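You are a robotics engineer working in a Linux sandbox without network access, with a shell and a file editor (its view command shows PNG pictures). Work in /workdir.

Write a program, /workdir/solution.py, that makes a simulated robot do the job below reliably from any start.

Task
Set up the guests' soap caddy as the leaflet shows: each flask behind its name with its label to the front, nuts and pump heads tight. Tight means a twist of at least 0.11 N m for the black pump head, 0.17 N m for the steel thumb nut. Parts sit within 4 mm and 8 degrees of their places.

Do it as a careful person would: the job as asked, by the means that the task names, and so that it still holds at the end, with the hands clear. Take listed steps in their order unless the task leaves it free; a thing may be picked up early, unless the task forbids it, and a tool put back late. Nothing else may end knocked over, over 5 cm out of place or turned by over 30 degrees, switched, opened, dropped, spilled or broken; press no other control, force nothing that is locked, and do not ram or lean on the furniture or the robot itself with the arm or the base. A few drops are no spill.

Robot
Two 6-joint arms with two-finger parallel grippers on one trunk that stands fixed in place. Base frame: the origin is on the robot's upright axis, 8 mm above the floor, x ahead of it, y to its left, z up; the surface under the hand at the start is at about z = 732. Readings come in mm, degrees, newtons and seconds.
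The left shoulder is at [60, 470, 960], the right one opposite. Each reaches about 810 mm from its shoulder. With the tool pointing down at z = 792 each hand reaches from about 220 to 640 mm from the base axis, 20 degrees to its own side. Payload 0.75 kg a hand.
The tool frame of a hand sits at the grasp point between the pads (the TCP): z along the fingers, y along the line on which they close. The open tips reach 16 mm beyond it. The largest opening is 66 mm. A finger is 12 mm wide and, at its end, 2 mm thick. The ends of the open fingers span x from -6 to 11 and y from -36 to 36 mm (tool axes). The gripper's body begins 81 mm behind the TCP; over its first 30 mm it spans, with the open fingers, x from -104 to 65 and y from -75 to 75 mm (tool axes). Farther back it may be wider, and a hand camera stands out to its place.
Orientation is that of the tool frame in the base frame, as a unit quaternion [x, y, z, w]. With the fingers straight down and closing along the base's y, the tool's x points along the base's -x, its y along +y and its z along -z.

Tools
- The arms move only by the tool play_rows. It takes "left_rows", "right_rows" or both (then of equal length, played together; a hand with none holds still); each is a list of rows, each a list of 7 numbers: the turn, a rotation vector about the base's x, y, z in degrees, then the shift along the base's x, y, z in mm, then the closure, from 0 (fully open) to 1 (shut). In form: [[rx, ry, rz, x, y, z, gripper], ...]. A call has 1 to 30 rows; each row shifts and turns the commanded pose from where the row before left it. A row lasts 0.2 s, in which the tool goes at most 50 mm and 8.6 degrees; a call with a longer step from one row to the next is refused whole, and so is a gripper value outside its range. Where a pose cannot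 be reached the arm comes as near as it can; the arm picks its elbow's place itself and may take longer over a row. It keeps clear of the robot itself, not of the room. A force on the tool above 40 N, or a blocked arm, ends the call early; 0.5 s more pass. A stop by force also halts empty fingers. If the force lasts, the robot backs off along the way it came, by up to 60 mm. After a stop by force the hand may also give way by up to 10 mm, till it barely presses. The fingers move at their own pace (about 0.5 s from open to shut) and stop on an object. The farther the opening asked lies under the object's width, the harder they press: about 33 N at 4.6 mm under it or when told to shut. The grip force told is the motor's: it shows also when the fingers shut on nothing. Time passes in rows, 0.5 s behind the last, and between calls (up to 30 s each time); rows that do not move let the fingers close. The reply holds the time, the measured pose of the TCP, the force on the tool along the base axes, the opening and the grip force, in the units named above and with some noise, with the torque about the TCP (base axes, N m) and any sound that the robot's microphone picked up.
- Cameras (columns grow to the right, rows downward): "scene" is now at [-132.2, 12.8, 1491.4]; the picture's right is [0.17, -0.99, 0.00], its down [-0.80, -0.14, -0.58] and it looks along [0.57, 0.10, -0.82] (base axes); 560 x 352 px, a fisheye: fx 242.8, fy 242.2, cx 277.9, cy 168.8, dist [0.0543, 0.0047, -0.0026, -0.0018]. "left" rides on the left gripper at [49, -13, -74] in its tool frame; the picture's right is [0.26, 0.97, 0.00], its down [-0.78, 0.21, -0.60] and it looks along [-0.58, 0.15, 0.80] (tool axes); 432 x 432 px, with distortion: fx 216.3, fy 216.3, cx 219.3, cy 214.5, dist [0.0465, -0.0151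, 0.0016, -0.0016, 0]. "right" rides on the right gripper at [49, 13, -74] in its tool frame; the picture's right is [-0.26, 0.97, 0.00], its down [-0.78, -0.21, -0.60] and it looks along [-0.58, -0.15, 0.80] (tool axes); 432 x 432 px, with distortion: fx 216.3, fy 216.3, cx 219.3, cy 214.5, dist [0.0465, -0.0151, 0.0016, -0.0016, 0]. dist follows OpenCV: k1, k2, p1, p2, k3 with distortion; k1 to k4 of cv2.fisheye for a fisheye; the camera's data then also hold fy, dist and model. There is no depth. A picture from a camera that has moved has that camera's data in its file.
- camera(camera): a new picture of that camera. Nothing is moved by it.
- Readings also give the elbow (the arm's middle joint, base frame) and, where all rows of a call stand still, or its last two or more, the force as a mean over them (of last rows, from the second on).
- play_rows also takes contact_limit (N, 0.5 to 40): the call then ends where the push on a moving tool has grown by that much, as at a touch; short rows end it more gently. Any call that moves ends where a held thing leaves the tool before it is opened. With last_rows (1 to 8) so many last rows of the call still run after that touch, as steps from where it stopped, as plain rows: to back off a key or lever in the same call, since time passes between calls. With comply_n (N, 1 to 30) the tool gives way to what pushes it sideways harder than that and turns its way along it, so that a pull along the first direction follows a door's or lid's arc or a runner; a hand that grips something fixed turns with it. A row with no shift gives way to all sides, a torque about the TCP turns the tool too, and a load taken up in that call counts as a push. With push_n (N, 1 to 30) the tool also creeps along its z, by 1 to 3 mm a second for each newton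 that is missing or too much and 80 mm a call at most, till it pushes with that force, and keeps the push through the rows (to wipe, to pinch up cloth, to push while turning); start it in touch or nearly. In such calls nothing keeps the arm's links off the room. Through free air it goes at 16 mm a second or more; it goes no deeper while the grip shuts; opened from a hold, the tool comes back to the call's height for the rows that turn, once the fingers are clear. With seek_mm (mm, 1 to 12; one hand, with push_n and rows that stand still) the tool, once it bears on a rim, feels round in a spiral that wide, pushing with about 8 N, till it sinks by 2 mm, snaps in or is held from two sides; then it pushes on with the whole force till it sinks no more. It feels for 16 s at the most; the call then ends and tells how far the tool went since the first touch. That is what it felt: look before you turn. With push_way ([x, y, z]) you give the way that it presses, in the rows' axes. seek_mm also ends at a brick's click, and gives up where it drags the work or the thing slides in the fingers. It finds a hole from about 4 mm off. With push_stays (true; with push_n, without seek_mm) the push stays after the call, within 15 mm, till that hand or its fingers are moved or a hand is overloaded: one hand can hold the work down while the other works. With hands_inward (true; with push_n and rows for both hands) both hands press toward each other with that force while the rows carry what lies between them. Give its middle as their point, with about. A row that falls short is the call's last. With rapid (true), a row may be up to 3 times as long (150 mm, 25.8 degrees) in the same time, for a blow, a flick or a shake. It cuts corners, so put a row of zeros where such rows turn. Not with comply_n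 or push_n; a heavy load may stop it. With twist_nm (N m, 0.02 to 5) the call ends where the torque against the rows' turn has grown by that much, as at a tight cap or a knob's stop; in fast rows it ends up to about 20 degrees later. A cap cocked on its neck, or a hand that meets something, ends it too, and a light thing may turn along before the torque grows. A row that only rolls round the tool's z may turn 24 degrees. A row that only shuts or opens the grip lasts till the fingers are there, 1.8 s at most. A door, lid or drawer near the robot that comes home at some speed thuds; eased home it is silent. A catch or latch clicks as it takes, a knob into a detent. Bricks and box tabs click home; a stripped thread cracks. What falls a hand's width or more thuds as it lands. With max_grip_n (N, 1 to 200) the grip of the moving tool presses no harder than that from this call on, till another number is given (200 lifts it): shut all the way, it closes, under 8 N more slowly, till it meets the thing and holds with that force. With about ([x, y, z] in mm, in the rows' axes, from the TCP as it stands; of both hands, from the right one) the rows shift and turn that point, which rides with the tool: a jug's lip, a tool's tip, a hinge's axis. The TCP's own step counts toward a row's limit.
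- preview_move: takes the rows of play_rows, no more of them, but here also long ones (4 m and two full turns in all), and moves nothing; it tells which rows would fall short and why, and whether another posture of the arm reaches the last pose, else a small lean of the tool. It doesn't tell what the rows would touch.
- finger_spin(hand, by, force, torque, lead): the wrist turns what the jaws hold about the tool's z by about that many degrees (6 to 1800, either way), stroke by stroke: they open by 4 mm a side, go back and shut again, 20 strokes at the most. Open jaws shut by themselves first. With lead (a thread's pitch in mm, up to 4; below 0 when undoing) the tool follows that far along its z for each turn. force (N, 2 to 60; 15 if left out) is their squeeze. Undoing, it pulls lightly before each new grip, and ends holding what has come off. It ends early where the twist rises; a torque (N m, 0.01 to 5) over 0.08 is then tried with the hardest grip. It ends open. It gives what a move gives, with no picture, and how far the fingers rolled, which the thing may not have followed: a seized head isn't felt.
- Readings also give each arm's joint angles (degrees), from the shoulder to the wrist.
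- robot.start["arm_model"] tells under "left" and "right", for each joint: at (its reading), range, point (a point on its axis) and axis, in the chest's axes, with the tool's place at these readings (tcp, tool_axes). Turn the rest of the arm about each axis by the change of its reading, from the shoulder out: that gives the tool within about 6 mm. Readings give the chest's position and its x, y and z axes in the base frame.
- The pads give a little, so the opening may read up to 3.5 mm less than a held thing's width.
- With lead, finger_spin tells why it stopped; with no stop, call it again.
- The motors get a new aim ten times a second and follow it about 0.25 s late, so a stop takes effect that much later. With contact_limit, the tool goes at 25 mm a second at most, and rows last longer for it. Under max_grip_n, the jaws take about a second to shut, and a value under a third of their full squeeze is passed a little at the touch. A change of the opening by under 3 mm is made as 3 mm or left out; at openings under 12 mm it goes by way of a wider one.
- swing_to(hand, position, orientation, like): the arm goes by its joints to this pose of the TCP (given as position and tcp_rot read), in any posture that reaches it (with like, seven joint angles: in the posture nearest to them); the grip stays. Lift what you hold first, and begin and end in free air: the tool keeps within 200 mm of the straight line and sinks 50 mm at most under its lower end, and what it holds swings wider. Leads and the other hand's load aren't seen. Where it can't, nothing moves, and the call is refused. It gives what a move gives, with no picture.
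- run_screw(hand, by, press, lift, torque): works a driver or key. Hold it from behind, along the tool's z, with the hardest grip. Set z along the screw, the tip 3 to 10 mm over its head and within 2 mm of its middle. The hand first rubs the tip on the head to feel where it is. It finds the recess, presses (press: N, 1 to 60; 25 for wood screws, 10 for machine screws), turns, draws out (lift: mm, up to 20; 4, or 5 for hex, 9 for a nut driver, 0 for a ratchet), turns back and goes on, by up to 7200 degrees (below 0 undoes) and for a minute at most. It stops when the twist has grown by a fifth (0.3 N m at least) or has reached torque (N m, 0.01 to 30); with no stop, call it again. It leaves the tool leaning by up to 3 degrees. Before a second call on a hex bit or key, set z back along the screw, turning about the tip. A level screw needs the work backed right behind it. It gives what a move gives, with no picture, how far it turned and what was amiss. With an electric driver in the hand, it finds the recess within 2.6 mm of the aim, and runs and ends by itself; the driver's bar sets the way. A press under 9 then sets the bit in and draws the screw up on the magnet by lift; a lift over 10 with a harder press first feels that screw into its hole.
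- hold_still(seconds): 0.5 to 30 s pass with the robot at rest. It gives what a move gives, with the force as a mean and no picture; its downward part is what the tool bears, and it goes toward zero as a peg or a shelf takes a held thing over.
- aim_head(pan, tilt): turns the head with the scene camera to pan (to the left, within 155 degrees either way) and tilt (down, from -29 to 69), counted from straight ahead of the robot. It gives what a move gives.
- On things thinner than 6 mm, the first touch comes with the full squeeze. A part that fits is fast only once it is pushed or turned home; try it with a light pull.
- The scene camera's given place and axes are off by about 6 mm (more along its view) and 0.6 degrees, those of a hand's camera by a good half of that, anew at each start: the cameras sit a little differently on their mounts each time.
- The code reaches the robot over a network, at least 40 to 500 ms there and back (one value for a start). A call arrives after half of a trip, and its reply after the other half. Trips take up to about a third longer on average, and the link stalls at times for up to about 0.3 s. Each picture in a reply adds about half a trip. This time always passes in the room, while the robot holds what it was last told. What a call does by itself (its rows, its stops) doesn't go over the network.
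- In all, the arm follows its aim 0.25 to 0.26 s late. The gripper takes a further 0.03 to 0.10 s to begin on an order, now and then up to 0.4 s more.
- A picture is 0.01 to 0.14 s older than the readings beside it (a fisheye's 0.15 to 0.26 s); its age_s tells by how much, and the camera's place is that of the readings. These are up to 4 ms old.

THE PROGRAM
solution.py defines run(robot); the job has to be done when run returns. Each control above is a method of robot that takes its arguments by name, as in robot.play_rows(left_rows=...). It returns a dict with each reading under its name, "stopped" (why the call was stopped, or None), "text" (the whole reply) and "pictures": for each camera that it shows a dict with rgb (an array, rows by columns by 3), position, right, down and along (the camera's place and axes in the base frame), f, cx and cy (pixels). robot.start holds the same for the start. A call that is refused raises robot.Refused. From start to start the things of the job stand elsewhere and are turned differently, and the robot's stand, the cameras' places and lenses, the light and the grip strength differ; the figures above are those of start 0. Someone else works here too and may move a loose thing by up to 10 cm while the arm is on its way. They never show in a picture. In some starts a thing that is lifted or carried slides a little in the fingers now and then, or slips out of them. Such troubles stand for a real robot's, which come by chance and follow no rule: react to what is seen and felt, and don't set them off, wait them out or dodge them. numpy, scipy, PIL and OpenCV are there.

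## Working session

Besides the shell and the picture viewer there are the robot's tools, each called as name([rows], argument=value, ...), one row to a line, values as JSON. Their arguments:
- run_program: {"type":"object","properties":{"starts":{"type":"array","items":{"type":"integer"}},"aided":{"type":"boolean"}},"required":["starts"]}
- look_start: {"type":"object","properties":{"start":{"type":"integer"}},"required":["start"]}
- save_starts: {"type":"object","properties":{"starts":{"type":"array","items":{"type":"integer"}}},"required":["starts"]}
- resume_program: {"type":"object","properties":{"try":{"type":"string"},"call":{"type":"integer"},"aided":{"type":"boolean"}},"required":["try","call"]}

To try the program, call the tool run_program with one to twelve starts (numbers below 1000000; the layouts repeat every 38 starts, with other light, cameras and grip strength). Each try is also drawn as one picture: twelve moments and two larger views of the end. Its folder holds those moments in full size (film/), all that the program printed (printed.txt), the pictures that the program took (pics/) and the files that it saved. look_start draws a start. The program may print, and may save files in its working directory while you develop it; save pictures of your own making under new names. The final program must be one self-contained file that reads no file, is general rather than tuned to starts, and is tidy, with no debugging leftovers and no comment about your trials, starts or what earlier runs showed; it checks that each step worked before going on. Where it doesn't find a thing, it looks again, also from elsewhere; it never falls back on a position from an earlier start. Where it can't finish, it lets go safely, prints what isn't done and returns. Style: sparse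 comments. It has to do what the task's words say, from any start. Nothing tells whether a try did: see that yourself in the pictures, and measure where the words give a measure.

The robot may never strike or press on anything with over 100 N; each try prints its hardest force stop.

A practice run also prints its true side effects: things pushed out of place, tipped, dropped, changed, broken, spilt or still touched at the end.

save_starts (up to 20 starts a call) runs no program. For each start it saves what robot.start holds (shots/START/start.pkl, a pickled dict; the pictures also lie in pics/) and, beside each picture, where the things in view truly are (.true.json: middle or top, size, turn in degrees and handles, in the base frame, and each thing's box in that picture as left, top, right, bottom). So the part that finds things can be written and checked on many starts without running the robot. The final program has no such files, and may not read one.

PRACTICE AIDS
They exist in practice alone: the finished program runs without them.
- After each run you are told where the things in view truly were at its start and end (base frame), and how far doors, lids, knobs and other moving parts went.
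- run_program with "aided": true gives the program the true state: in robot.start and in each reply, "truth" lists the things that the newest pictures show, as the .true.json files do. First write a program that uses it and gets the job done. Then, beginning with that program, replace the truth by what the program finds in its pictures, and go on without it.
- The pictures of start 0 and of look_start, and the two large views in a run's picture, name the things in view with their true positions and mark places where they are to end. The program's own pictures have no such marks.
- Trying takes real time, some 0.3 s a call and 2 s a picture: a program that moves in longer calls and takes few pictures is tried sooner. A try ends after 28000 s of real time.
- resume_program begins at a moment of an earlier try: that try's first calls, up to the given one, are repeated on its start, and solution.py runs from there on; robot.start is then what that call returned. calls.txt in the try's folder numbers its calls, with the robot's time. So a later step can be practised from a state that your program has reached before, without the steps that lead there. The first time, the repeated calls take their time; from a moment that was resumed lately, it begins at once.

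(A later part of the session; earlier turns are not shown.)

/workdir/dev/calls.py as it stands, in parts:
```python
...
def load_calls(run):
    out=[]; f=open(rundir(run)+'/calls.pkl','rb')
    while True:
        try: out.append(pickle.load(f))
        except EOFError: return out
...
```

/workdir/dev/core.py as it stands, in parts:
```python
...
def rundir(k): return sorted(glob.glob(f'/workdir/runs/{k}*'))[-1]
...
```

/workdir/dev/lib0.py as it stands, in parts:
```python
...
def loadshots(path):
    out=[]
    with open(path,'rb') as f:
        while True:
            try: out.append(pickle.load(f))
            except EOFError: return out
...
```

```bash
cd /workdir/dev; cat q.sh; grep -n -E "Setback|CHECKPOINT|FINISHED|thud" ../runs/067_start449/log.txt | cut -c1-220 | head -40
```

```text
#!/bin/bash
# q.sh RUN from-regex n [width]
awk "/$2/{f=1} f" ../runs/$1/log.txt | grep -vE "plain" | sed -E 's/(whole|plate|teal f|pink f|orange|stand|first |second|third |caddy) [0-9.\/]+( e\[[^]]*\])? \| //g; s/ +/ /g' | cut -c1-${4:-150} | head -$3
1:** CHECKPOINT 7 t 13.0 cpu 1 recover
26:** CHECKPOINT 32 t 58.4 cpu 64 recovered
56:** CHECKPOINT 87 t 194.2 cpu 70 done drip dish
83:** CHECKPOINT 127 t 252.9 cpu 73 done orange flask
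114:** CHECKPOINT 173 t 328.4 cpu 76 done pink flask
143:** CHECKPOINT 219 t 403.4 cpu 80 done teal flask
168:** CHECKPOINT 272 t 508.1 cpu 85 done lock plate
195:Setback at the left thumb nut: the first nut is not where it was
196:** CHECKPOINT 319 t 599.6 cpu 90 recover
209:** CHECKPOINT 345 t 644.7 cpu 93 recovered
211:Setback at the left thumb nut: the grip missed the first nut
212:** CHECKPOINT 352 t 661.1 cpu 94 recover
213:!! [354] play_rows None ['heard: thud']
228:** CHECKPOINT 380 t 712.2 cpu 104 recovered
308:** CHECKPOINT 635 t 1274.3 cpu 119 done right thumb nut
309:Setback at the left thumb nut: the nut or its place is not to be seen
310:** CHECKPOINT 635 t 1274.3 cpu 119 recover
324:** CHECKPOINT 662 t 1329.1 cpu 128 recovered
331:Setback at the left thumb nut: no grip takes the first nut to its place
332:** CHECKPOINT 676 t 1374.0 cpu 133 recover
344:** CHECKPOINT 702 t 1424.1 cpu 136 recovered
351:Setback at the left thumb nut: the nut or its place is not to be seen
352:** CHECKPOINT 716 t 1467.2 cpu 140 recover
366:** CHECKPOINT 742 t 1518.7 cpu 149 recovered
367:Setback at the left thumb nut: the nut or its place is not to be seen
369:** CHECKPOINT 746 t 1532.8 cpu 149 end
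```

```bash
cd /workdir/dev; sed -n 168,232p ../runs/067_start449/log.txt | sed -E 's/ +/ /g' | cut -c1-260
```

```text
** CHECKPOINT 272 t 508.1 cpu 85 done lock plate
== [272] first nut left lean 45 w23 to caddy cost 1.5 [-112. 25.2 143. ] 30 True
#80 [277] left whole 0.47/312/2.6 | caddy 0.49/315/1.8 e[ 0.3 1. 2.2 -1.3] | stand 0.46/494/1.8 | first 0.67/237/2.6 e[131.1 -1. 3.8 -0.6]
#81 [280] left whole 0.47/298/1.6 | caddy 0.50/270/1.8 e[ 0.4 0.9 2.1 -1.3] | stand 0.45/507/1.0 | first 0.64/250/0.8 e[132.4 -1.5 3.9 -0.6]
#82 [282] left whole 0.56/195/1.4 | caddy 0.57/185/1.1 e[-1.6 -3.9 -1.6 -1.3] | stand 0.44/516/1.5 | first 0.58/286/1.1 e[133.3 -2.1 4.2 -0.5]
#83 [286] left whole 0.60/145/1.8 | caddy 0.60/145/1.1 e[-1.3 -3.7 -1.5 -1.2] | stand 0.57/400/2.6 | first 0.66/219/3.7 e[133.4 2.5 2.9 -2.8]
#84 [291] left whole 0.51/1170/5.1 | caddy 0.49/394/2.4 e[-0.6 -3. -1.3 -1.4] | stand 0.47/135/4.8 | plate 0.43/309/3.5 | teal f 0.46/136/3.3 | orange 0.47/51/0.9 | first 0.64/219/0.8 e[132.4 0.6 4.3 -0.8]
#85 [292] right whole 0.54/795/3.1 | plate 0.75/415/3.7 | teal f 0.57/201/1.2 | pink f 0.65/158/4.8 | first 0.65/168/1.5 e[132.4 0.7 -1. -0.9]
#86 [293] left whole 0.66/1176/1.3 | caddy 0.57/434/1.2 e[ 0.1 0.2 3.9 -1. ] | stand 0.54/135/1.9 | plate 0.76/333/0.8 | teal f 0.62/156/1.4 | orange 0.58/28/1.1 | first 0.59/222/3.3 e[132.5 1.5 0.9 -1.8]
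#87 [295] left whole 0.64/1292/1.8 | caddy 0.58/576/1.6 e[ 0.1 0.2 3.8 -1. ] | stand 0.59/92/2.5 | plate 0.71/286/1.2 | teal f 0.74/138/1.7 | pink f 0.60/42/0.7 | orange 0.40/57/1.0 | first 0.65/222/1.5 e[133.2 1.7 2. -1.4]
#88 [296] right whole 0.69/865/0.9 | plate 0.77/418/0.5 | teal f 0.55/200/1.0 | pink f 0.65/158/1.0 | first 0.60/152/2.0 e[133.2 1.6 1.2 -1.7]
#89 [299] left whole 0.48/1344/2.9 | caddy 0.49/528/2.7 e[-0.3 -1.5 -0.8 -1. ] | stand 0.55/110/1.4 | plate 0.24/272/0.8 | teal f 0.68/126/2.3 | pink f 0.42/81/0.2 | orange 0.51/57/1.5 | first 0.71/226/1.6 e[133.2 1.3 1.2 -1. ]
#90 [300] right whole 0.68/855/0.3 | plate 0.77/420/0.5 | teal f 0.58/190/0.8 | pink f 0.66/158/0.4 | first 0.59/156/1.5 e[133.2 1.2 0.6 -1.3]
 step [ 0.1 -0.3 0.6 -10.2]
 step [-0.2 -0.6 -0.2 -7.6]
 step [-0.2 -0.9 0.6 -6.2]
 step [-0.1 -1. 0.3 -5.9]
 step [-0.1 -1.1 0.1 -5.8]
 step [-0.1 0.4 -1.3 -4.7]
 step [ 0.5 -0. -0.1 -1.4]
 [307] lowered first nut [-0.9 0.1 -0.5 -0.1 0. 1.4] [-6.3, 3.5, -0.2] 23.0
#91 [309] left whole 0.61/1335/3.6 | caddy 0.58/558/1.7 e[-0. -0.2 2.3 -1. ] | stand 0.45/118/0.7 | plate 0.74/248/1.4 | teal f 0.68/170/3.1 | pink f 0.59/81/2.0 | orange 0.49/50/1.4 | first 0.58/243/2.6 e[131.5 1.3 2.6 3.6]
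#92 [310] right whole 0.59/830/5.7 | plate 0.67/426/4.3 | teal f 0.55/200/3.3 | pink f 0.68/154/3.7 | first 0.58/153/1.3 e[131.4 1. 1.4 -0.4]
#93 [311] left whole 0.63/1357/0.8 | caddy 0.57/510/1.2 e[-0.1 -1. 0.2 -1.1] | stand 0.46/124/0.8 | plate 0.74/248/0.9 | teal f 0.73/180/2.1 | pink f 0.62/82/1.0 | orange 0.51/46/1.0 | first 0.65/228/2.5 e[131.5 0.8 1.9 -0.3]
 [311] down first nut [ 0.1 6.5 -0.3 0.9 1.6 1.8] [4.1, -0.3, 0.5] 23.0
 [313] stroke first nut l45 w23.0 37/38 sum 37 Tz 0.14 g21 y[139] F [-9. 2. 1.] pad [-0.7 5.8 13.9]
#94 [319] left whole 0.55/1192/2.5 | plate 0.74/320/0.9 | first 0.23/334/1.5 e[-164. -9.9 4.1 2.8]
Setback at the left thumb nut: the first nut is not where it was
** CHECKPOINT 319 t 599.6 cpu 90 recover
#95 [323] scene plain
#96 [326] left plain
#97 [328] left plain
#98 [330] left plain
#99 [332] left plain
#100 [334] left plain
#101 [337] right plain
#102 [339] right plain
#103 [341] right plain
#104 [343] right plain
#105 [345] right plain
 choose first nut caddy [0.11, 0.14] True [459.9 184.3 880.6] e[-12.6 153.9 342.3 133.6]
** CHECKPOINT 345 t 644.7 cpu 93 recovered
#106 [348] left whole 0.60/1174/2.1 | plate 0.70/330/1.2 | first 0.57/362/2.9 e[166.1 3.1 2.2 -2.7]
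Setback at the left thumb nut: the grip missed the first nut
** CHECKPOINT 352 t 661.1 cpu 94 recover
!! [354] play_rows None ['heard: thud']
#107 [358] scene plain
#108 [361] left plain
#109 [363] left plain
#110 [365] left plain
#111 [367] left plain
#112 [369] left plain
#113 [372] right plain
#114 [374] right plain
#115 [376] right plain
#116 [378] right plain
#117 [380] right plain
 choose first nut caddy [-0.1] False
 choose first nut caddy [-0.07] False
 choose first nut table [0.01, -0.11, -0.11, -0.1, -0.05, -0.12, -0.13, -0.04, -0.08, -0.12, 0.02, 0.07, -0.11, -0.03, -0.01, -0.11, -0.07, -0.02, -0.12, -0.11, -0.04, -0.06, -0.06, -0.12, -0.03, 0.02, 0.0, 0.01, 0.03, -0.18, 0.07, 0.09] False
** CHECKPOINT 380 t 712.2 cpu 104 recovered
== [380] second nut right lean 10 w23 to caddy cost 0.1 [112. 25.2 143. ] 0 True
#118 [383] right whole 0.51/110/2.6 | second 0.46/348/2.2 e[87.9 2.5 2.2 -0.1]
#119 [385] right whole 0.54/95/0.8 | second 0.48/358/1.3 e[87.5 1.9 2.5 -0.2]
#120 [389] right whole 0.74/45/2.3 | second 0.42/388/2.0 e[86.7 1.4 2.9 -0.3]
```

```bash
cd /workdir/dev; cat show.py; cat calls.py; cat harness.py | head -220
```

```text
from core import *
S=loadshots(rundir(sys.argv[1])+'/shots.pkl'); idx=eval(sys.argv[2]); sz=int(sys.argv[3]) if len(sys.argv)>3 else 432; nc=int(sys.argv[4]) if len(sys.argv)>4 else 4; opt=sys.argv[5] if len(sys.argv)>5 else ''
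ims=[]
for i in idx:
    if i>=len(S): break
    s=S[i]; p=Picture(s['hand'],s['pic'],None); p.free=np.unpackbits(s['free']).reshape(p.free.shape)*1.
    roi=np.concatenate([m[0] for m in s['marks']]) if 'z' in opt and s['marks'] else np.array([[130,110],[310,290]]) if 'c' in opt else None
    ims.append(draw(p,[] if 'n' in opt else s['marks'],(sz,sz),roi,text=f"{s['n']} {s['tag']}"))
montage(ims,nc); print(len(S))
from core import *
def load_calls(run):
    out=[]; f=open(rundir(run)+'/calls.pkl','rb')
    while True:
        try: out.append(pickle.load(f))
        except EOFError: return out
if __name__=='__main__':
    a,b=int(sys.argv[2]),int(sys.argv[3])
    for n,c,k,r,P in load_calls(sys.argv[1]):
        if a<=n<=b:
            h='left' if 'left_rows' in k or k.get('hand')=='left' else 'right'
            rows=np.array(k.get(h+'_rows',[[0]*7]))
            print(n,h[0],len(rows),rows[:,:6].sum(0),round(rows[-1,6],2),{x:y for x,y in k.items() if 'rows' not in x},'P',apply(P[h],PAD),'w',r[h+'_grip_width'],'F',r[h+'_wrist_force'],'T',r[h+'_torque'][2],(r['stopped'] or '')[:50])
from core import *
import core, traceback, re
START=int((re.findall(r'start(\d+)',os.getcwd()) or [0])[0])
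class DevJob(Job):
    n=0; calls=0; truth=None
    drops=(); fuse=None
    def put(self,name,hand,holder,local):
        k=next((k for k in self.drops if k in name),None)
        if k and name not in getattr(self,'dropped',()):
            self.drops=list(self.drops); self.drops.remove(k); self.dropped=[*getattr(self,'dropped',()),name]
            self.fuse=int(np.random.default_rng(self.calls+START).integers(3,20))
        try: super().put(name,hand,holder,local)
        finally: self.fuse=None
    def call(self,control,**k):
        if self.fuse is not None and control=='play_rows':
            h=next(h for h in HANDS if h+'_rows' in k); rows=k[h+'_rows']
            if not self.load(h): self.fuse=None
            elif len(rows)>self.fuse or len(rows)<30:
                rows=[list(r) for r in rows[:self.fuse+2]]; self.fuse=None
                for r in rows[-2:]: r[6]=1-(self.arms[h].opening+10)/66
                self.call(control,**{h+'_rows':rows}); print('!! DROP',self.load(h),'from',round(self.world.pose(self.load(h),'table')[2,3]))
                self.call(control,**{h+'_rows':[[0.]*6+[1.]]*4}); return 'injected drop'
            else: self.fuse-=len(rows)
        self.calls+=1
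        super().call(control,**k); r=self.readings
        if r.get('truth'): self.truth=r['truth']
        pickle.dump((self.calls,control,k,{a:b for a,b in r.items() if a not in('pictures','text')},{h:self.world.pose(h) for h in HANDS}),open('calls.pkl','ab'))
        if r['stopped'] and 'torque grew' not in r['stopped'] or extra(r): print('!! [%d]'%self.calls,control,r['stopped'],extra(r))
        return r['stopped']
    def snap(self,camera):
        self.calls+=1; r=self.robot.camera(camera=camera); self.last=r['pictures'][camera]
        if r.get('truth'): self.truth=r['truth']
        return Picture(camera,self.last,self.readings)
    def save(self,pic,marks=(),tag=''):
        w=self.world; d=dict(self.last)
        pickle.dump(dict(n=self.n,tag=f'[{self.calls}] {pic.camera} {tag}',hand=pic.camera,pic=d,pose=pic.pose,free=np.packbits(pic.free>.5),truth=self.truth,poses={k:w.pose(k) for k in w.local},
            reply={k:v for k,v in pic.readings.items() if k not in('pictures','truth','text')},marks=list(marks)),open('shots.pkl','ab'))
        self.n+=1
    looking=False
    def picture(self,camera):
        p=super().picture(camera)
        if not self.looking: print(f'#{self.n} [{self.calls}] {camera} plain'); self.save(p)
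        return p
    def err(self,k):
        c=[tpose(t) for t in self.truth or [] if KIND.get(t['name'],'?') in k]
        return f' e{min((step_between(p,self.world.pose(k)) for p in c),key=lambda e:norm(e[3:]))[2:]}' if c else ''
    def look(self,camera,names):
        self.looking=True
        try: pic,M=super().look(camera,names)
        finally: self.looking=False
        out=[f'{k[:6]} {m.score:.2f}/{m.length:.0f}/{m.surprise:.1f}'+(self.err(k) if k in('caddy',names[-1]) else '') for k,m in M.items() if m.length or k==names[-1]]
        print(f'#{self.n} [{self.calls}] {camera}',' | '.join(out))
        self.save(pic,[(m.outline.pixels,m.agreement) for m in M.values() if m.length],names[-1] if names else '')
        return pic,M
    def trace(self,tag,name,holder,local):
        w=self.world; h=w.parent[name]; r=self.readings
        print(f'  [{self.calls}] {tag} {name}',step_between(local,w.pose(name,holder)),*([r[h+'_wrist_force'],r[h+'_grip_width']] if h in HANDS else []))
    def checkpoint(self,tag=''):
        pickle.dump((self.world.__dict__,{h:(a.lead,a.closure) for h,a in self.arms.items()},{k:v for k,v in self.__dict__.items() if k not in('robot','world','arms','readings','last')}),open(f'state_{self.calls}.pkl','wb'))
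        print('** CHECKPOINT',self.calls,'t',self.readings['time'],'cpu',round(time.process_time()),tag,flush=True)
    def restore(self,run,call):
        W,A,D=pickle.load(open(rundir(run)+f'/state_{call}.pkl','rb')); self.world.__dict__.update(W); self.__dict__.update(D); self.n=0
        for h,(l,c) in A.items(): self.arms[h].lead,self.arms[h].closure=l,c
    def planned(self,name,m):
        g=m.grip; print(f'== [{self.calls}] {name} {g.hand} lean {g.lean} w{g.handling.width} to {m.holder} cost {m.cost:.1f}',m.local[:3,3],round(yaw_of(m.local)),m.final,flush=True)
    def stroked(self,name,task,h,angle,firmly,turned,stopped,twist):
        r=self.readings; w=self.world; T=self.truth or []; C=[t['yaw'] for t in T if ('bottle caddy' if name in NUTS else task.holder.split()[0]) in t['name']]
        y=[int(wrap(c-t["yaw"])) for t in T for c in C if kind(name) in t["name"] and norm(t["centre"]-w.pose(name)[:3,3])<35]
        print(f'  [{self.calls}] stroke {name} {h[0]}{self.grips[h].lean} w{r[h+"_grip_width"]} {"FIRM"*bool(firmly)} {turned:.0f}/{angle:.0f} sum {self.turned[task.title]:.0f} {"STOP"*bool(stopped)} Tz {twist:.2f} g{r[h+"_grip_force"]:.0f} y{y} F',np.round(r[h+'_wrist_force']),'pad',apply(inverse(w.pose(name))@w.pose(h),PAD))
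    def tried(self,name,score):
        if name=='step': return print('   step',score[2:])
        self.scores=getattr(self,'scores',[])+[round(float(score),2)]
    def choose(self,pictures,name,holder,*a):
        self.scores=[]; r=super().choose(pictures,name,holder,*a)
        print('   choose',name,holder,self.scores,r,*([self.world.pose(name)[:3,3],self.err(name)] if r else [])); return r
    stop=None
    def finished(self,task):
        self.checkpoint('done '+task.title)
        if DevJob.stop and len(self.done)>=DevJob.stop: raise StopIteration
    def recover(self):
        self.checkpoint('recover'); super().recover(); self.unsure=False; self.checkpoint('recovered')
def verdict(T):
    C=[tpose(t) for t in T if 'bottle caddy' in t['name']]; out=[]
    want={'dish':[(0,-31.1,17)],'teal':[(-62,ROW,81)],'pink':[(0,ROW,81)],'orange':[(62,ROW,81)],'lock':[(0,ROW,134)],'nut':[(x,ROW,145) for x in POSTS],'pump':[(x,ROW-7,113) for x in SLOTS]}
    for t in T if C else []:
        for k,W in want.items():
            if k in t['name']:
                e=min((apply(inverse(C[0]),t['centre'])-w for w in W),key=norm); y=wrap(t['yaw']-yaw_of(C[0]),180 if k in('dish','lock') else 1 if k=='nut' else 360)
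                out.append(k[:2]+('' if norm(e)<3 and abs(e[2])<1.6 and abs(y)<5 else f'{e}/{y:.0f}'))
    return ' '.join(out)
def devrun(robot,sec=7000,resume=None,stop=None):
    out=sys.stdout; sys.stdout=open('log.txt','w',buffering=1)
    watchdog(sec); job=DevJob(robot)
    if resume: job.restore(*resume)
    else: job.begin(); job.drops=eval(open('/workdir/dev/drops.txt').read()).get(START,())
    DevJob.stop=stop
    try: job.work()
    except StopIteration: pass
    except BaseException as e: print('!! CRASH',traceback.format_exc()); job.checkpoint('crash')
    job.finish(); job.checkpoint('end'); job.snap('scene'); sys.stdout=out
    L=open('log.txt').read().split('\n'); n=0
    O=[]
    for l in L:
        if l.startswith('** '): n=l.split()[2]
        if l.startswith(('Setback','!!')+(() if stop else ('Not done','The caddy'))):
            t=f'{n} '+l.replace('Setback at the ','').replace('play_rows ','').replace('pump head on the ','P ')[:90]
            if not O or re.sub(r'\d','',t)[:50]!=re.sub(r'\d','',O[-1])[:50]: O.append(t)
    print(*O[:7],*O[7:][-1:],sep='\n')
    print('pecks',sum('lowered' in l for l in L),'moves',sum(l.startswith('==') for l in L),'cpu',round(time.process_time()),verdict([t for t in job.truth or [] if not stop or 'bottle caddy' in t['name'] or any(KIND.get(t['name'],'?') in k for k in job.done.values())]))
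```

```bash
cd /workdir/dev; timeout 100 python3 calls.py 067_start449 306 356 | cut -c1-220; timeout 100 python3 show.py 067_start449 "[90,91,92,93,94,106]" 432 3 z
```

```text
306 l 3 [ 0.1  0.2 -0.1 -0.8  0.1 -0.1] 1.0 {} P [449.2 192.5 909.5] w 23.0 F [-8.2, 2.3, -0.3] T 0.12 
307 l 3 [-0.2 -0.2 -0.1  0.6 -2.7 -4.3] 1.0 {} P [449.6 191.4 906.1] w 23.0 F [-6.3, 3.5, -0.2] T -0.16 
308 l 4 [-0.8 -2.4  0.5  0.1  0.   9.6] 1.0 {} P [451.2 189.9 905.6] w 23.0 F [4.1, -0.3, 0.5] T 0.0 
312 r 27 [ -22.8   41.5  -60.1 -125.9 -519.    97.4] 0.0 {} P [ 265.8 -410.5 1086.5] w 65.9 F [4.3, 1.8, 2.8] T 0.02 
313 l 7 [  0.8   0.5 -37.9   5.9  -5.6  -8.8] 1.0 {'twist_nm': 0.1} P [454.6 184.9 906.2] w 23.0 F [-9.2, 2.3, 0.9] T 0.14 
314 l 3 [0. 0. 0. 0. 0. 0.] 0.44 {} P [454.  185.2 906.3] w 37.0 F [-5.5, 1.7, -1.0] T 0.14 
315 l 7 [-0.7  0.6  0.9 30.6 27.7 41. ] 0.44 {} P [484.9 212.3 944.6] w 37.0 F [-13.3, 3.9, -0.8] T 0.09 
316 l 3 [0. 0. 0. 0. 0. 0.] 0.44 {} P [484.9 212.3 944.7] w 37.0 F [-13.2, 3.1, -1.2] T 0.11 
317 l 30 [ 76.2  19.3 146.6 -39.  -26.8  26.6] 0.44 {} P [449.1 185.5 959. ] w 37.0 F [10.2, -5.5, 1.3] T 0.02 
318 l 6 [ 2.7 -3.5 22.1 -2.8 -2.   6.8] 0.44 {} P [448.9 182.8 965.8] w 37.0 F [9.5, -6.6, 1.8] T -0.02 
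320 l 3 [ 0.3  0.5  0.   0.6 -0.1 -4.5] 0.44 {} P [447.9 181.6 965.8] w 37.0 F [1.6, -1.4, -1.7] T 0.01 
321 r 3 [-0.1  0.1  0.1  1.7  0.5 -0.7] 0.0 {} P [ 265.4 -410.7 1086.4] w 65.9 F [0.2, 1.0, -2.3] T 0.02 
322 l 16 [   2.    -1.2  -49.4 -183.3  227.7  104.9] 0.44 {} P [ 264.9  410.1 1082.6] w 37.0 F [4.5, -2.9, 3.2] T -0.02 
324 l 3 [0. 0. 0. 0. 0. 0.] 0.0 {} P [ 264.1  411.6 1082.2] w 65.9 F [3.3, -0.8, 2.3] T 0.03 
325 l 17 [  2.3  -0.4 -90.3 129.8  27.1 -22.9] 0.0 {} P [ 393.1  441.9 1060.8] w 65.9 F [-6.2, 0.3, -3.9] T 0.01 
327 l 11 [  -0.8    1.5   50.1  -57.6 -230.9    1. ] 0.0 {} P [ 336.   212.4 1059.7] w 65.9 F [-4.9, 5.2, -4.5] T 0.0 
329 l 6 [  4.2   6.7  10.1 -99.6 -60.    1.6] 0.0 {} P [ 237.   151.9 1064.5] w 65.9 F [-4.0, 7.7, -4.5] T 0.02 
331 l 14 [ -1.   -8.4  65.2 103.2  20.7  -1.5] 0.0 {} P [ 336.6  167.1 1058.8] w 65.9 F [-5.4, 6.4, -4.1] T -0.04 
333 l 14 [  0.4  -1.6 -35.2 -75.  243.2  26. ] 0.0 {} P [ 266.5  411.5 1086.7] w 65.9 F [5.0, -2.6, 3.5] T 0.01 
335 r 3 [0. 0. 0. 0. 0. 0.] 0.0 {} P [ 265.4 -410.7 1086.4] w 65.9 F [-0.5, -0.3, -2.5] T 0.03 
336 r 17 [ -6.2   5.7  89.9 126.1 -27.7 -25.2] 0.0 {} P [ 393.1 -443.3 1059.9] w 65.9 F [-5.0, -0.9, -3.1] T -0.02 
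338 r 11 [  4.6  -1.8 -50.1 -55.2 233.9   0.2] 0.0 {} P [ 335.2 -211.2 1061.1] w 65.9 F [-4.5, -5.5, -4.1] T 0.02 
340 r 6 [ -3.3   6.4 -10.2 -98.1  59.1  -0.3] 0.0 {} P [ 236.9 -153.6 1063.5] w 65.9 F [-3.0, -6.5, -4.3] T 0.04 
342 r 14 [  3.1  -9.9 -64.9 102.3 -19.2   0.4] 0.0 {} P [ 338.2 -167.2 1060.2] w 65.9 F [-3.6, -3.6, -2.4] T 0.06 
344 r 14 [  -3.4    0.7   34.9  -77.5 -247.5   25.1] 0.0 {} P [ 265.4 -411.2 1087.5] w 65.9 F [5.0, 2.3, 3.4] T -0.03 
346 l 3 [0. 0. 0. 0. 0. 0.] 0.44 {} P [ 266.7  412.  1086.8] w 37.0 F [5.5, -0.7, 3.7] T -0.02 
347 l 17 [  -0.5    3.2   50.   197.9 -229.3 -138.7] 0.44 {} P [459.1 182.3 945. ] w 37.0 F [-8.8, 5.7, -1.7] T -0.03 
349 l 4 [-0.5 -3.5 -0.  -0.3  3.7 24.8] 0.44 {} P [464.1 184.1 955.5] w 37.0 F [9.2, -5.9, 1.4] T -0.02 
350 l 3 [ 0.8  0.4 -0.1 -3.8  0.9 -1.4] 0.44 {} P [461.6 184.2 954.2] w 37.0 F [9.4, -6.0, 0.6] T -0.03 
351 l 10 [  0.9   2.2  -0.    2.7  -0.1 -77.7] 0.44 {} P [461.4 184.1 897.6] w 37.0 F [1.7, -1.5, 3.7] T -0.01 
352 l 3 [0. 0. 0. 0. 0. 0.] 1.0 {} P [460.7 187.2 893.7] w 13.6 F [-1.1, 1.7, 6.8] T -0.06 
353 l 3 [-0.3 -0.6 -0.1  0.6 -0.8  6.2] 1.0 {} P [460.5 187.2 893.7] w 13.6 F [-2.4, 2.9, 1.6] T 0.0 
354 l 3 [0. 0. 0. 0. 0. 0.] 0.44 {} P [460.8 186.9 893.7] w 36.5 F [-2.4, 1.5, 0.8] T -0.04 
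355 l 8 [-1.2 -1.7 -0.1 -0.2 -0.6 74.8] 0.44 {} P [461.9 184.7 952.5] w 36.5 F [-0.9, 0.4, -3.7] T 0.01 
356 r 3 [ 0.   0.2  0.   1.6  1.  -0.7] 0.0 {} P [ 265.6 -411.1 1087.7] w 65.9 F [0.1, 0.3, 0.5] T -0.02 
197
```

View /workdir/pics/m.png

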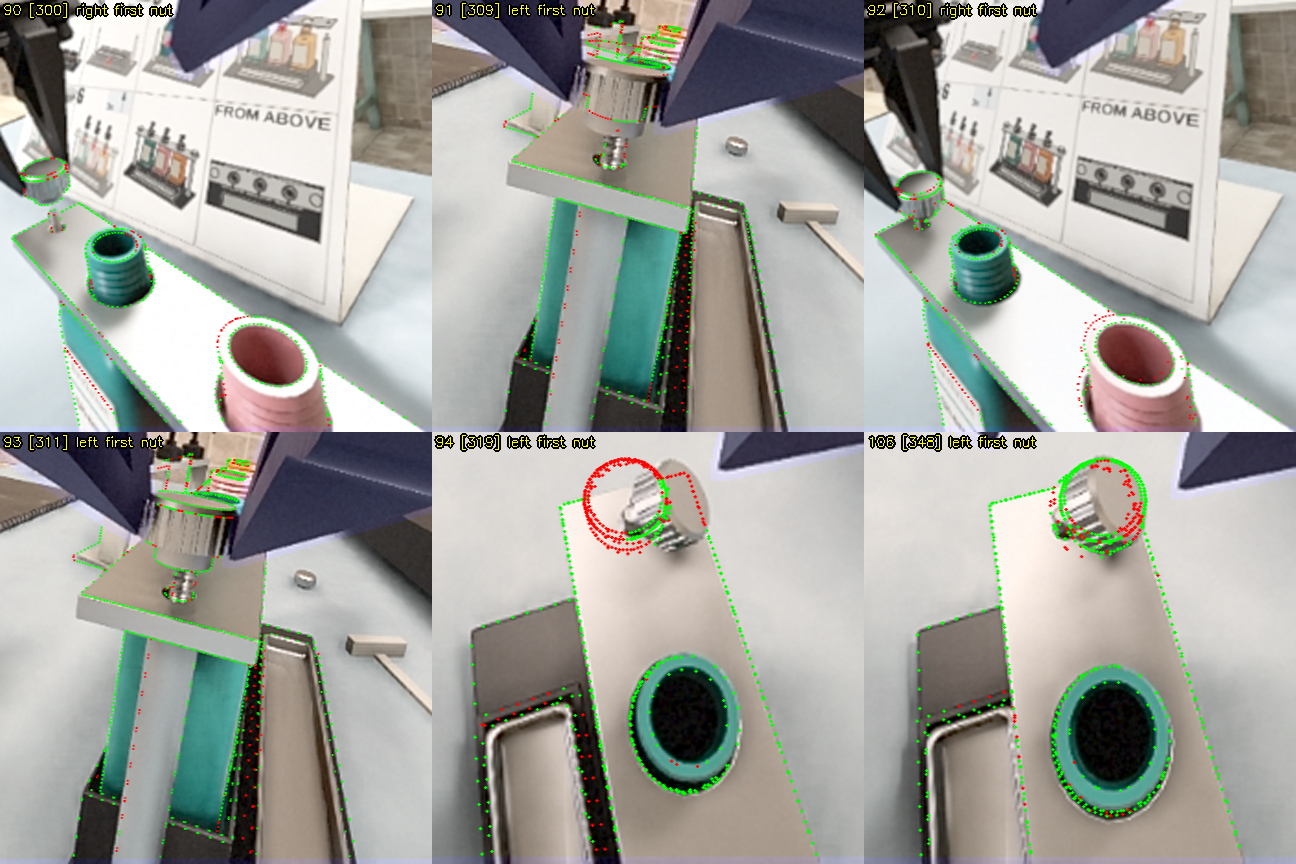

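```bash
cd /workdir/dev; sed -n 308,370p ../runs/067_start449/log.txt | grep -v plain | sed -E 's/ +/ /g' | cut -c1-330; timeout 100 python3 show.py 067_start449 "[163,164,165,166,178,179]" 432 3 n
```

```text
** CHECKPOINT 635 t 1274.3 cpu 119 done right thumb nut
Setback at the left thumb nut: the nut or its place is not to be seen
** CHECKPOINT 635 t 1274.3 cpu 119 recover
 choose first nut caddy [-0.06] False
 choose first nut table [0.14, 0.08, -0.03, 0.01, 0.02, 0.04, -0.01, -0.08, -0.1, 0.0, -0.03, -0.12, -0.09, -0.16, -0.05, -0.11, -0.13, -0.05, -0.09, -0.13, 0.0, -0.01, -0.12, -0.13, -0.04, -0.0, 0.05, 0.09, 0.11, -0.15, 0.14, 0.07] True [ 495. -112.3 746.9] e[-159.1 82. -74.3 -137.1]
** CHECKPOINT 662 t 1329.1 cpu 128 recovered
#167 [665] right whole 0.48/405/2.4 | caddy 0.46/374/1.4 e[-0.1 3. 1.5 -0.6] | stand 0.63/654/2.6 e[-179.5 3.4 0.8 -1. ]
#168 [669] left whole 0.67/1021/2.3 | caddy 0.65/174/1.8 e[-0.1 3. 1.8 -0.6] | stand 0.74/423/1.7 e[-179.6 3.6 1.2 -1. ]
#169 [672] left whole 0.61/2072/1.1 | caddy 0.61/542/1.2 e[-0.1 2.9 1.7 -0.6] | stand 0.56/576/0.8 e[-179.6 3.6 1.3 -1. ]
#170 [676] right whole 0.60/1058/1.3 | caddy 0.53/464/0.8 e[-0.1 2.9 1.7 -0.5] | stand 0.78/352/1.6 e[-179.6 3.5 1.4 -0.9]
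 choose first nut caddy [0.0] False
 choose first nut table [-0.03, -0.15, -0.11, -0.08, -0.09, -0.18, -0.17, -0.1, -0.12, -0.18, 0.02, -0.01, -0.09, -0.03, 0.05, -0.07, -0.03, -0.07, -0.07, -0.05, -0.06, -0.12, -0.1, -0.09, 0.0, -0.03, 0.01, -0.09, 0.07, -0.09, 0.07, -0.02] True [353.6 5.3 758.6] e[ 80. -59.4 43.3 -125.4]
Setback at the left thumb nut: no grip takes the first nut to its place
** CHECKPOINT 676 t 1374.0 cpu 133 recover
** CHECKPOINT 702 t 1424.1 cpu 136 recovered
#182 [705] right whole 0.60/2468/1.7 | caddy 0.46/884/1.6 e[-0.1 3.7 1.3 -0.4] | stand 0.76/167/1.3 e[-179.6 4.5 0.1 -0.9]
#183 [709] left whole 0.59/2464/1.3 | caddy 0.52/1025/1.2 e[-0. 3.7 1.3 -0.4] | stand 0.47/220/0.8 e[-179.6 4.7 0.2 -0.8]
#184 [712] left whole 0.56/1915/1.3 | caddy 0.59/797/1.7 e[-0.1 3.7 1.2 -0.4] | stand 0.49/196/1.3 e[-179.6 4.7 0.1 -0.9]
#185 [716] right whole 0.57/1912/0.7 | caddy 0.52/901/0.6 e[-0.1 3.7 1.2 -0.4] | stand 0.00/0/0.0 e[-179.6 4.6 0.1 -0.9]
 choose first nut caddy [0.06, 0.03] False
 choose first nut table [0.03, -0.05, -0.11, -0.1, -0.04, -0.08, -0.09, -0.11, -0.17, -0.06, -0.04, -0.0, -0.15, -0.12, -0.02, -0.08, -0.01, -0.01, -0.06, -0.16, 0.02] False
Setback at the left thumb nut: the nut or its place is not to be seen
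** CHECKPOINT 716 t 1467.2 cpu 140 recover
 choose first nut caddy [-0.11] False
 choose first nut table [0.0, -0.13, -0.09, -0.11, -0.03, -0.12, -0.14, -0.07, -0.09, -0.12, 0.03, 0.01, -0.1, -0.0, -0.04, -0.11, -0.02, 0.01, -0.1, -0.09, 0.13, 0.08, -0.04, -0.04, -0.02, 0.05, 0.05, -0.1, -0.07, -0.04, 0.13] False
** CHECKPOINT 742 t 1518.7 cpu 149 recovered
Setback at the left thumb nut: the nut or its place is not to be seen
Not done: left thumb nut, pump head on the teal flask, pump head on the pink flask, pump head on the orange flask
** CHECKPOINT 746 t 1532.8 cpu 149 end
197
```

```bash
cd /workdir; cat src/47_plans.py
```

```text
# ---------------------------------------------------------------- choosing grips

# width: between the pads; opening: of the jaws around it; tips: height of the fingertips on the part.
# Heights over its seat: lift, from where it comes straight down; entry, where it can catch; inside, where it is past that.
Handling = namedtuple("Handling", "width opening tips lift entry inside", defaults=(0, 0, 0))
HANDLING = {"dish": Handling(1.5, 17.5, 4.8, 26, 5.5, 2.2), "flask": Handling(23, 43, 126.5, 56, 34.5, 29),
            "plate": Handling(42, 53, -3, 40, 21, 11.5), "nut": Handling(23, 37, 4.5, 25, 3, 1.5),
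            "pump": Handling(31.5, 44, 4.5, 118, 8, 4), "pump's top": Handling(21, 34, 38.5),
            "pump's tube": Handling(3.5, 22, -35), "plate's holes": Handling(37, 56, 0)}
Grip = namedtuple("Grip", "hand handling lean tool")
# aside: the displacements that take the part out from under something before it is lifted.
Move = namedtuple("Move", "cost grip holder local final aside", defaults=(BLOCKED, None, None, None, False, [np.eye(4)]))
LEANS = (0, 10, 20, 30, 38, 45, 52, -10, -20, -30, -38)
FLAT_LEANS = (60, 70, 80, 90, 105, 120, 135, -50, -65, -80, -95, -115)
UPTURNED_LEANS = (160, 180, -135, -142)
APPROACH = 56
NOZZLE = np.linspace((0, -12, 43), (0, -28, 40), 6)
bulk_for = functools.cache(Bulk)


def kind(name):
    return name.split()[-1]


def lift_from(holder, name):
    return 28 if holder in ("table", "rest") else HANDLING[kind(name)].lift


def backed(tool, distance):
    return tool @ shift(0, 0, -distance)


def hold_at(point, bearing, lean):
    """A tool pose that points toward the bearing as it leans, with its lowest fingertip corner level with the point."""
    rise = max((16 - PAD[2]) * np.cos(lean * RAD) + 5.5 * abs(np.sin(lean * RAD)), 5.5)
    return shift(point + rise * UP) @ spin(bearing) @ turn(0, -lean, 0) @ DOWNWARD @ shift(-PAD)


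def holds(part):
    """Tool poses in the part's frame, with their leans, extra costs and the piece that is gripped."""
    tips = HANDLING[part].tips
    if part == "dish":
        for x, y, higher, bearing, lean in itertools.product((-35, 0, 35), (-17.3, 17.3), (0, 2.7), (0, 180), LEANS):
            yield hold_at(vec(x, y, tips + higher), bearing, lean), lean, abs(x) / 15 + higher / 2, part
    elif part == "plate":
        for x, aslant, bearing, lean in itertools.product((-20, 0, 20), (-20, -14, -8, 0, 8, 14, 20), (0, 180), LEANS):
            slanted = shift(x, 0, 3) @ turn(aslant, 0, 0) @ shift(0, 0, -3 - 0.27 * abs(aslant))
            yield slanted @ hold_at(tips * UP, bearing, lean), lean, abs(x) / 5 + abs(aslant) / 6, part
            if not aslant:
                yield hold_at(vec(x, 0, 2.8), bearing, lean), lean, abs(x) / 5 + 4, part
        for x, height, bearing, lean in itertools.product((-31, 31), (-1, 2.8), (90, 270), (0, 10, -10, 20, -20, 30, -30)):
            yield hold_at(vec(x, 0, height), bearing, lean), lean, 2 + height / 2 + abs(lean) / 15, "plate's holes"
    else:
        for bearing, lean in itertools.product(range(0, 360, 15), LEANS + FLAT_LEANS + UPTURNED_LEANS * (part == "nut")):
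            yield hold_at(tips * UP * (part != "nut" or abs(lean) < 110), bearing, lean), lean, (lean < 0) / 2, part
            if part == "pump":
                yield hold_at(HANDLING["pump's top"].tips * UP, bearing, lean), lean, (lean < 0) / 2 + 1, "pump's top"
            for lower in (0, 30) if part == "pump" and abs(lean) > 75 else ():
                yield hold_at((HANDLING["pump's tube"].tips - lower) * UP, bearing, lean), lean, 3 + lower / 30, "pump's tube"


def tipped(seat, grip, offset):
    """The dish over its seat with one corner low, the one across from the fingers and away from the shoulder."""
    corner = -np.sign(vec(apply(inverse(seat), SHOULDER[grip.hand])[0], grip.tool[1, 3], 0))
    return shift(offset * corner + 5 * UP) @ turn(-10 * corner[1], 3 * corner[0], 0)


def overhang(grip):
    """How far the fingertips reach below the upright part."""
    return max(-apply(grip.tool, box((-2, 9), grip.handling.width / 2, (16,)))[:, 2].min(), 0)


def nozzle_gap(tool, opening):
    """Between a pump's nozzle and the fingers of a tool that is given in the pump's frame."""
    fingers = bulk_for(opening).planes[len(HAND):]
    return (fingers[..., :3] @ apply(inverse(tool), NOZZLE).T + fingers[..., 3:]).max(1).min() - 3


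@functools.cache
def ways_to_hold(name):
    """Grips with their costs."""
    found = []
    for tool, lean, cost, piece in holds(kind(name)):
        handling = HANDLING[piece]
        planes, own = bulk_for(handling.opening).planes, apply(inverse(tool), POINTS[name][::3])
        if name in FLASKS + PUMPS and (planes[..., :3] @ own.T + planes[..., 3:]).max(1).min() < 1:
            continue
        if name in PUMPS:
            gap = min(nozzle_gap(backed(tool, k), handling.opening) for k in (0, 15, 30, 45))
            if gap < 3.5 or nozzle_gap(tool, handling.width) < 1.5:
                continue
            cost += max(9 - gap, 0) / 8
        cost += (lean / 40) ** 2 if lean in LEANS else 2.2 + abs(lean) / 40
        found += [(cost, Grip(hand, handling, lean, tool)) for hand in HANDS]
    return found


def ranked(options):
    return sorted((option for option in options if option[0] < BLOCKED), key=lambda option: option[0])


def some(options, count):
    """The best of the ranked options and a sample of the rest."""
    return options[:count] + options[count::len(options) // count + 1]


def vacant(world, pose, but=None):
    return all(norm(world.pose(name)[:3, 3] - pose[:3, 3]) > 20 for name in world.things() if name != but)


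def cheaper(*moves):
    return min(moves, key=lambda move: move.cost)


def seats_of(task):
    """A pump's nozzle ends as it was set on; it faces the front as on the leaflet wherever a grip allows that."""
    yaws = [(0, yaw) for yaw in task.yaws] + [(15 + abs(k) / 60, k) for k in range(-160, 181, 20) if task.parts == PUMPS]
    return [Move(cost, None, task.holder, task.local @ spin(yaw), True) for cost, yaw in yaws]


class Planner:
    """Finds a grip that takes a part from where it is to its seat, or else to a place in between."""

    def __init__(self, world, name, held=None, shunned=()):
        self.world, self.name, self.room = world, name, Room(world, [name])
        self.exits, self.leeway = ([], 4 + overhang(held) * (name not in PUMPS)) if held else (self.ways_out(), 0)
        options = [(cost + shunned.count(grip[:3]), grip) for cost, grip in ways_to_hold(name)]
        self.first = [(0, held)] if held else self.usable(self.exits, options)

    def ways_out(self):
        """The part's present place, with the ways that free it."""
        world, is_pump = self.world, self.name in PUMPS
        here, pose = Move(0, None, world.parent[self.name], world.local[self.name]), world.pose(self.name)
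        own = apply(pose, POINTS[self.name])
        above = self.room.points[self.room.heights > own[:, 2].min() + 17]
        overhead, around, found = cKDTree(above[:, :2]), cKDTree(above), []
        if here.holder not in ("table", "rest") or overhead.query(own[:, :2])[0].min() > 5:
            return [here]

        def caught(points):
            return enclosed(SHAPES["stand"][2:], world.pose("stand"), points).sum() if "stand" in world.local else 0

        rise, margin = (7, 18) if is_pump else (3, 8)
        first_gap = around.query(own + rise * UP)[0].min()
        for bearing, veer in itertools.product(range(0, 360, 15), (0,) if is_pump else (0, -0.5, 0.5, -1, 1)):
            way = apply(spin(bearing + heading(pose[:3, 2]) * is_pump), (1, 0, 0))
            # It is not sure on which side of a near thing a pump's tube lies, so that is drawn out lengthwise.
            cost, aside = abs(veer) / 2 + 10 * np.sin(bearing * RAD) ** 2 * (is_pump and first_gap < 8), []
            for distance in range(0, 160, 4):
                aside.append(nudged(pose, np.r_[veer * distance * UP, distance * way + rise * UP]) @ inverse(pose))
                moved = apply(aside[-1], own)
                gap = around.query(moved, distance_upper_bound=20)[0].min()
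                cost += 0.08 + max(12 - gap, 0) / 40 + 3 * (gap < min(first_gap - 1.5, 5) or caught(moved) > caught(own))
                if cost > 25 or abs(veer) * distance > 30:
                    break
                if overhead.query(moved[:, :2], distance_upper_bound=20)[0].min() > margin:
                    found.append(here._replace(cost=cost, aside=aside))
                    break
        return ranked(found)[:6] or [here._replace(cost=25)]

    def reaching(self, place, options):
        """Adds to each grip's cost that of reaching a place with it. Also gives tool poses that have to be clear."""
        pose, final = self.world.pose(place.holder) @ place.local, kind(self.name) * place.final
        costs, grips = zip(*options)
        tools = pose @ np.array([tipped(pose, grip, 3) @ grip.tool if final == "dish" else grip.tool for grip in grips])
        back, left = APPROACH * (not final or final in THREADS), np.array([grip.hand == "left" for grip in grips])

        def strain(poses):
            result = np.zeros(len(poses))
            result[left], result[~left] = self.world.strain("left", poses[left]), self.world.strain("right", poses[~left])
            return result

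        lifted = raised(place.aside[-1] @ tools, lift_from(place.holder, self.name))
        costs = 2 * sum(map(strain, (tools, lifted, backed(tools, back)))) + costs + place.cost + BLOCKED * (tools[:, 2, 2] > 0)
        if final == "plate":
            costs += (np.maximum(np.abs(tools[:, 2, 1]) / RAD - 8, 0) / 2.5) ** 2
            costs += [BLOCKED * (grip.handling != HANDLING["plate"] or overhang(grip) > 16) for grip in grips]
        if final in THREADS:
            costs += np.minimum(strain(pose @ spin(-45) @ inverse(pose) @ tools), 0.5 if final == "pump" else 3)
        return costs, np.stack([tools, raised(place.aside[-1] @ tools, 25), backed(tools, back / 2)], axis=1)

    def crowded(self, cost, grip, tools):
        for tool in tools:
            if cost < BLOCKED:
                cost += self.room.crowding(bulk_for(grip.handling.opening), raised(tool, self.leeway))
        return cost

    def usable(self, places, options):
        """The grips that work at one of the places, the cheapest first."""
        costs, tools = map(np.array, zip(*[self.reaching(place, options) for place in places]))
        return ranked((min(self.crowded(costs[i, k], grip, tools[i, k]) for i in np.argsort(costs[:, k])[:3]), grip)
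                      for k, (_, grip) in enumerate(options))

    def direct(self, places, options, bound=BLOCKED):
        """The cheapest move to one of the places with one of the grips."""
        move = Move(bound)
        for place in places if options else ():
            costs, tools = self.reaching(place, options)
            for k in some(sorted(np.nonzero(costs < move.cost)[0], key=costs.item), 25):
                if costs[k] < move.cost:
                    grip = options[k][1]
                    move = cheaper(move, place._replace(cost=self.crowded(costs[k], grip, tools[k]), grip=grip))
        return move

    def by_way_of(self, stops, last, move):
        """A move to a stop from which one of the last grips goes on, if both are cheaper than the given move."""
        legs = [(self.reaching(stop, self.first)[0].min(), self.reaching(stop._replace(cost=0), last)[0].min(), stop)
                for stop in some(stops, 400)]
        for least, rest, stop in some(ranked((there + onward, onward, stop) for there, onward, stop in legs), 60):
            there = self.direct([stop] * int(least < move.cost), self.first, move.cost - rest - 0.3)
            if there.grip:
                onward = self.direct([stop._replace(cost=0)], last, move.cost - there.cost)
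                move = there._replace(cost=there.cost + onward.cost) if onward.grip else move
        return move

    def best(self, seats):
        lying = tilt_of(self.world.pose(self.name)) > 45
        if lying:
            seats = seats + [stop._replace(cost=stop.cost + 2) for stop in some(self.stops(), 40)]
        move = self.direct(seats, self.first)
        if not self.first or move.cost < min(self.first[0][0], 6 * lying) + 3 + 3 * lying:
            return move
        last = self.usable(seats, [option for option in ways_to_hold(self.name) if option[0] < 5])
        if last and not lying:
            move = self.by_way_of(self.stops(), last, move)
        if last and kind(self.name) in LYING and (lying or move.cost > 15):
            move = self.by_way_of(self.free_spots(LYING[kind(self.name)]), last, move)
        if not move.grip and self.name in NUTS and tilt_of(self.world.pose(self.name)) > 135:
            slanted = [(0, grip) for _, grip in ways_to_hold(self.name) if grip.lean == 135]
            move = self.by_way_of(self.free_spots(TUMBLED_NUT[1:2]), slanted, move)
        return move

    def stops(self):
        """Where the part can be left upright for a while."""
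        world, name = self.world, self.name
        if name == "plate" and "rest" in world.local:
            return [Move(4, None, "rest", shift(0, y, REST_TOP) @ spin(yaw)) for y in (0, -12, 12, -18, 18)
                    for yaw in (0, 180)] + self.free_spots([np.eye(4)])
        if name not in PUMPS:
            return self.free_spots([np.eye(4)])
        return [Move(2, None, task.holder, task.local @ spin(yaw)) for task in STEPS[-1] for yaw in range(0, 360, 20)
                if vacant(world, world.pose(task.holder) @ task.local, name)]

    def free_spots(self, attitudes):
        """Places on the bare table, which cost more far away and close to other things."""
        tree, here, found = cKDTree(self.room.points[::3, :2]), self.world.pose(self.name)[:2, 3], []
        yaws = range(0, 360, 45)
        for x, y in itertools.product(range(250, 580, 40), range(-600, 601, 40)):
            if cv2.pointPolygonTest(self.world.table_edge, (x, y), True) > 90:
                for attitude, yaw in itertools.product(attitudes, yaws):
                    spot = shift(x, y, 0) @ spin(yaw) @ attitude
                    gap = tree.query(apply(spot, POINTS[self.name][::7])[:, :2], distance_upper_bound=60)[0].min()
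                    if gap > 20:
                        found.append(Move(2.5 + max(55 - gap, 0) / 15 + norm(here - (x, y)) / 600, None, "table", spot))
        return ranked(found)


def best_stroke(world, name, options, wanted):
    """Of the grips with costs, the one that turns the part best clockwise, and how far it can."""
    room, pose, known = Room(world, [name]), world.pose(name), {}

    def possible(grip, angle):
        tool = spin(-angle) @ grip.tool
        key = (*grip[:3], round(heading(tool[:3, 1]) / 7.5) % 48)
        if key not in known:
            tools = [backed(pose @ tool, k) for k in (0, APPROACH / 2, APPROACH)]
            known[key] = (all(world.strain(grip.hand, at) < 0.9 for at in tools[::2])
                          and all(room.crowding(bulk_for(grip.handling.opening), at) < 1.5 for at in tools))
        return known[key]

    strokes = []
    for cost, grip in options:
        angle = next((k for k in np.arange(0, 250, 7.5) if not possible(grip, k)), 250) - 7.5
        strokes.append(((min(angle, wanted) + angle / 1000) / (1.5 + cost), grip, min(angle, wanted)))
    return max(strokes, key=lambda stroke: stroke[0])[1:]
```

```bash
cd /workdir/dev; cat > t29.py <<'E'
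from calls import *
for n,c,k,r,P in load_calls(sys.argv[1]):
    if n in eval(sys.argv[2]):
        print(n,[(t['name'][:14],np.round(t['centre']),round(t['yaw'])) for t in r.get('truth') or [] if sys.argv[3] in t['name'] or 'bottle caddy' in t['name']])
S=loadshots(rundir(sys.argv[1])+'/shots.pkl')
for s in S[-12:]:
    print(s['n'],[(t['name'][:14],np.round(t['centre']),round(t['yaw'])) for t in s['truth'] or [] if sys.argv[3] in t['name']])
E
timeout 100 python3 t29.py 067_start449 "[]" nut; ls ../runs/067_start449; timeout 100 python3 show.py 067_start449 "[107,109,110,111,113,114]" 432 3 n
```

```text
185 [('steel thumb nu', array([413., -38., 892.]), 165), ('steel thumb nu', array([506., 753., 760.]), 100)]
186 [('steel thumb nu', array([413., -38., 892.]), 165), ('steel thumb nu', array([506., 753., 760.]), 100)]
187 [('steel thumb nu', array([413., -38., 892.]), 165), ('steel thumb nu', array([506., 753., 760.]), 100)]
188 [('steel thumb nu', array([413., -38., 892.]), 165), ('steel thumb nu', array([506., 753., 760.]), 100)]
189 [('steel thumb nu', array([413., -38., 892.]), 165), ('steel thumb nu', array([506., 753., 760.]), 100)]
190 [('steel thumb nu', array([413., -38., 892.]), 165), ('steel thumb nu', array([506., 753., 760.]), 100)]
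191 [('steel thumb nu', array([413., -38., 892.]), 165), ('steel thumb nu', array([506., 753., 760.]), 100)]
192 [('steel thumb nu', array([413., -38., 892.]), 165)]
193 [('steel thumb nu', array([413., -38., 892.]), 165)]
194 [('steel thumb nu', array([413., -38., 892.]), 165)]
195 [('steel thumb nu', array([413., -38., 892.]), 165)]
196 [('steel thumb nu', array([413., -38., 892.]), 165)]
calls.pkl
calls.txt
film
film.png
log.txt
pics
printed.txt
shots.pkl
solution.py
state_127.pkl
state_173.pkl
state_219.pkl
state_272.pkl
state_319.pkl
state_32.pkl
state_345.pkl
state_352.pkl
state_380.pkl
state_635.pkl
state_662.pkl
state_676.pkl
state_7.pkl
state_702.pkl
state_716.pkl
state_742.pkl
state_746.pkl
state_87.pkl
197
```

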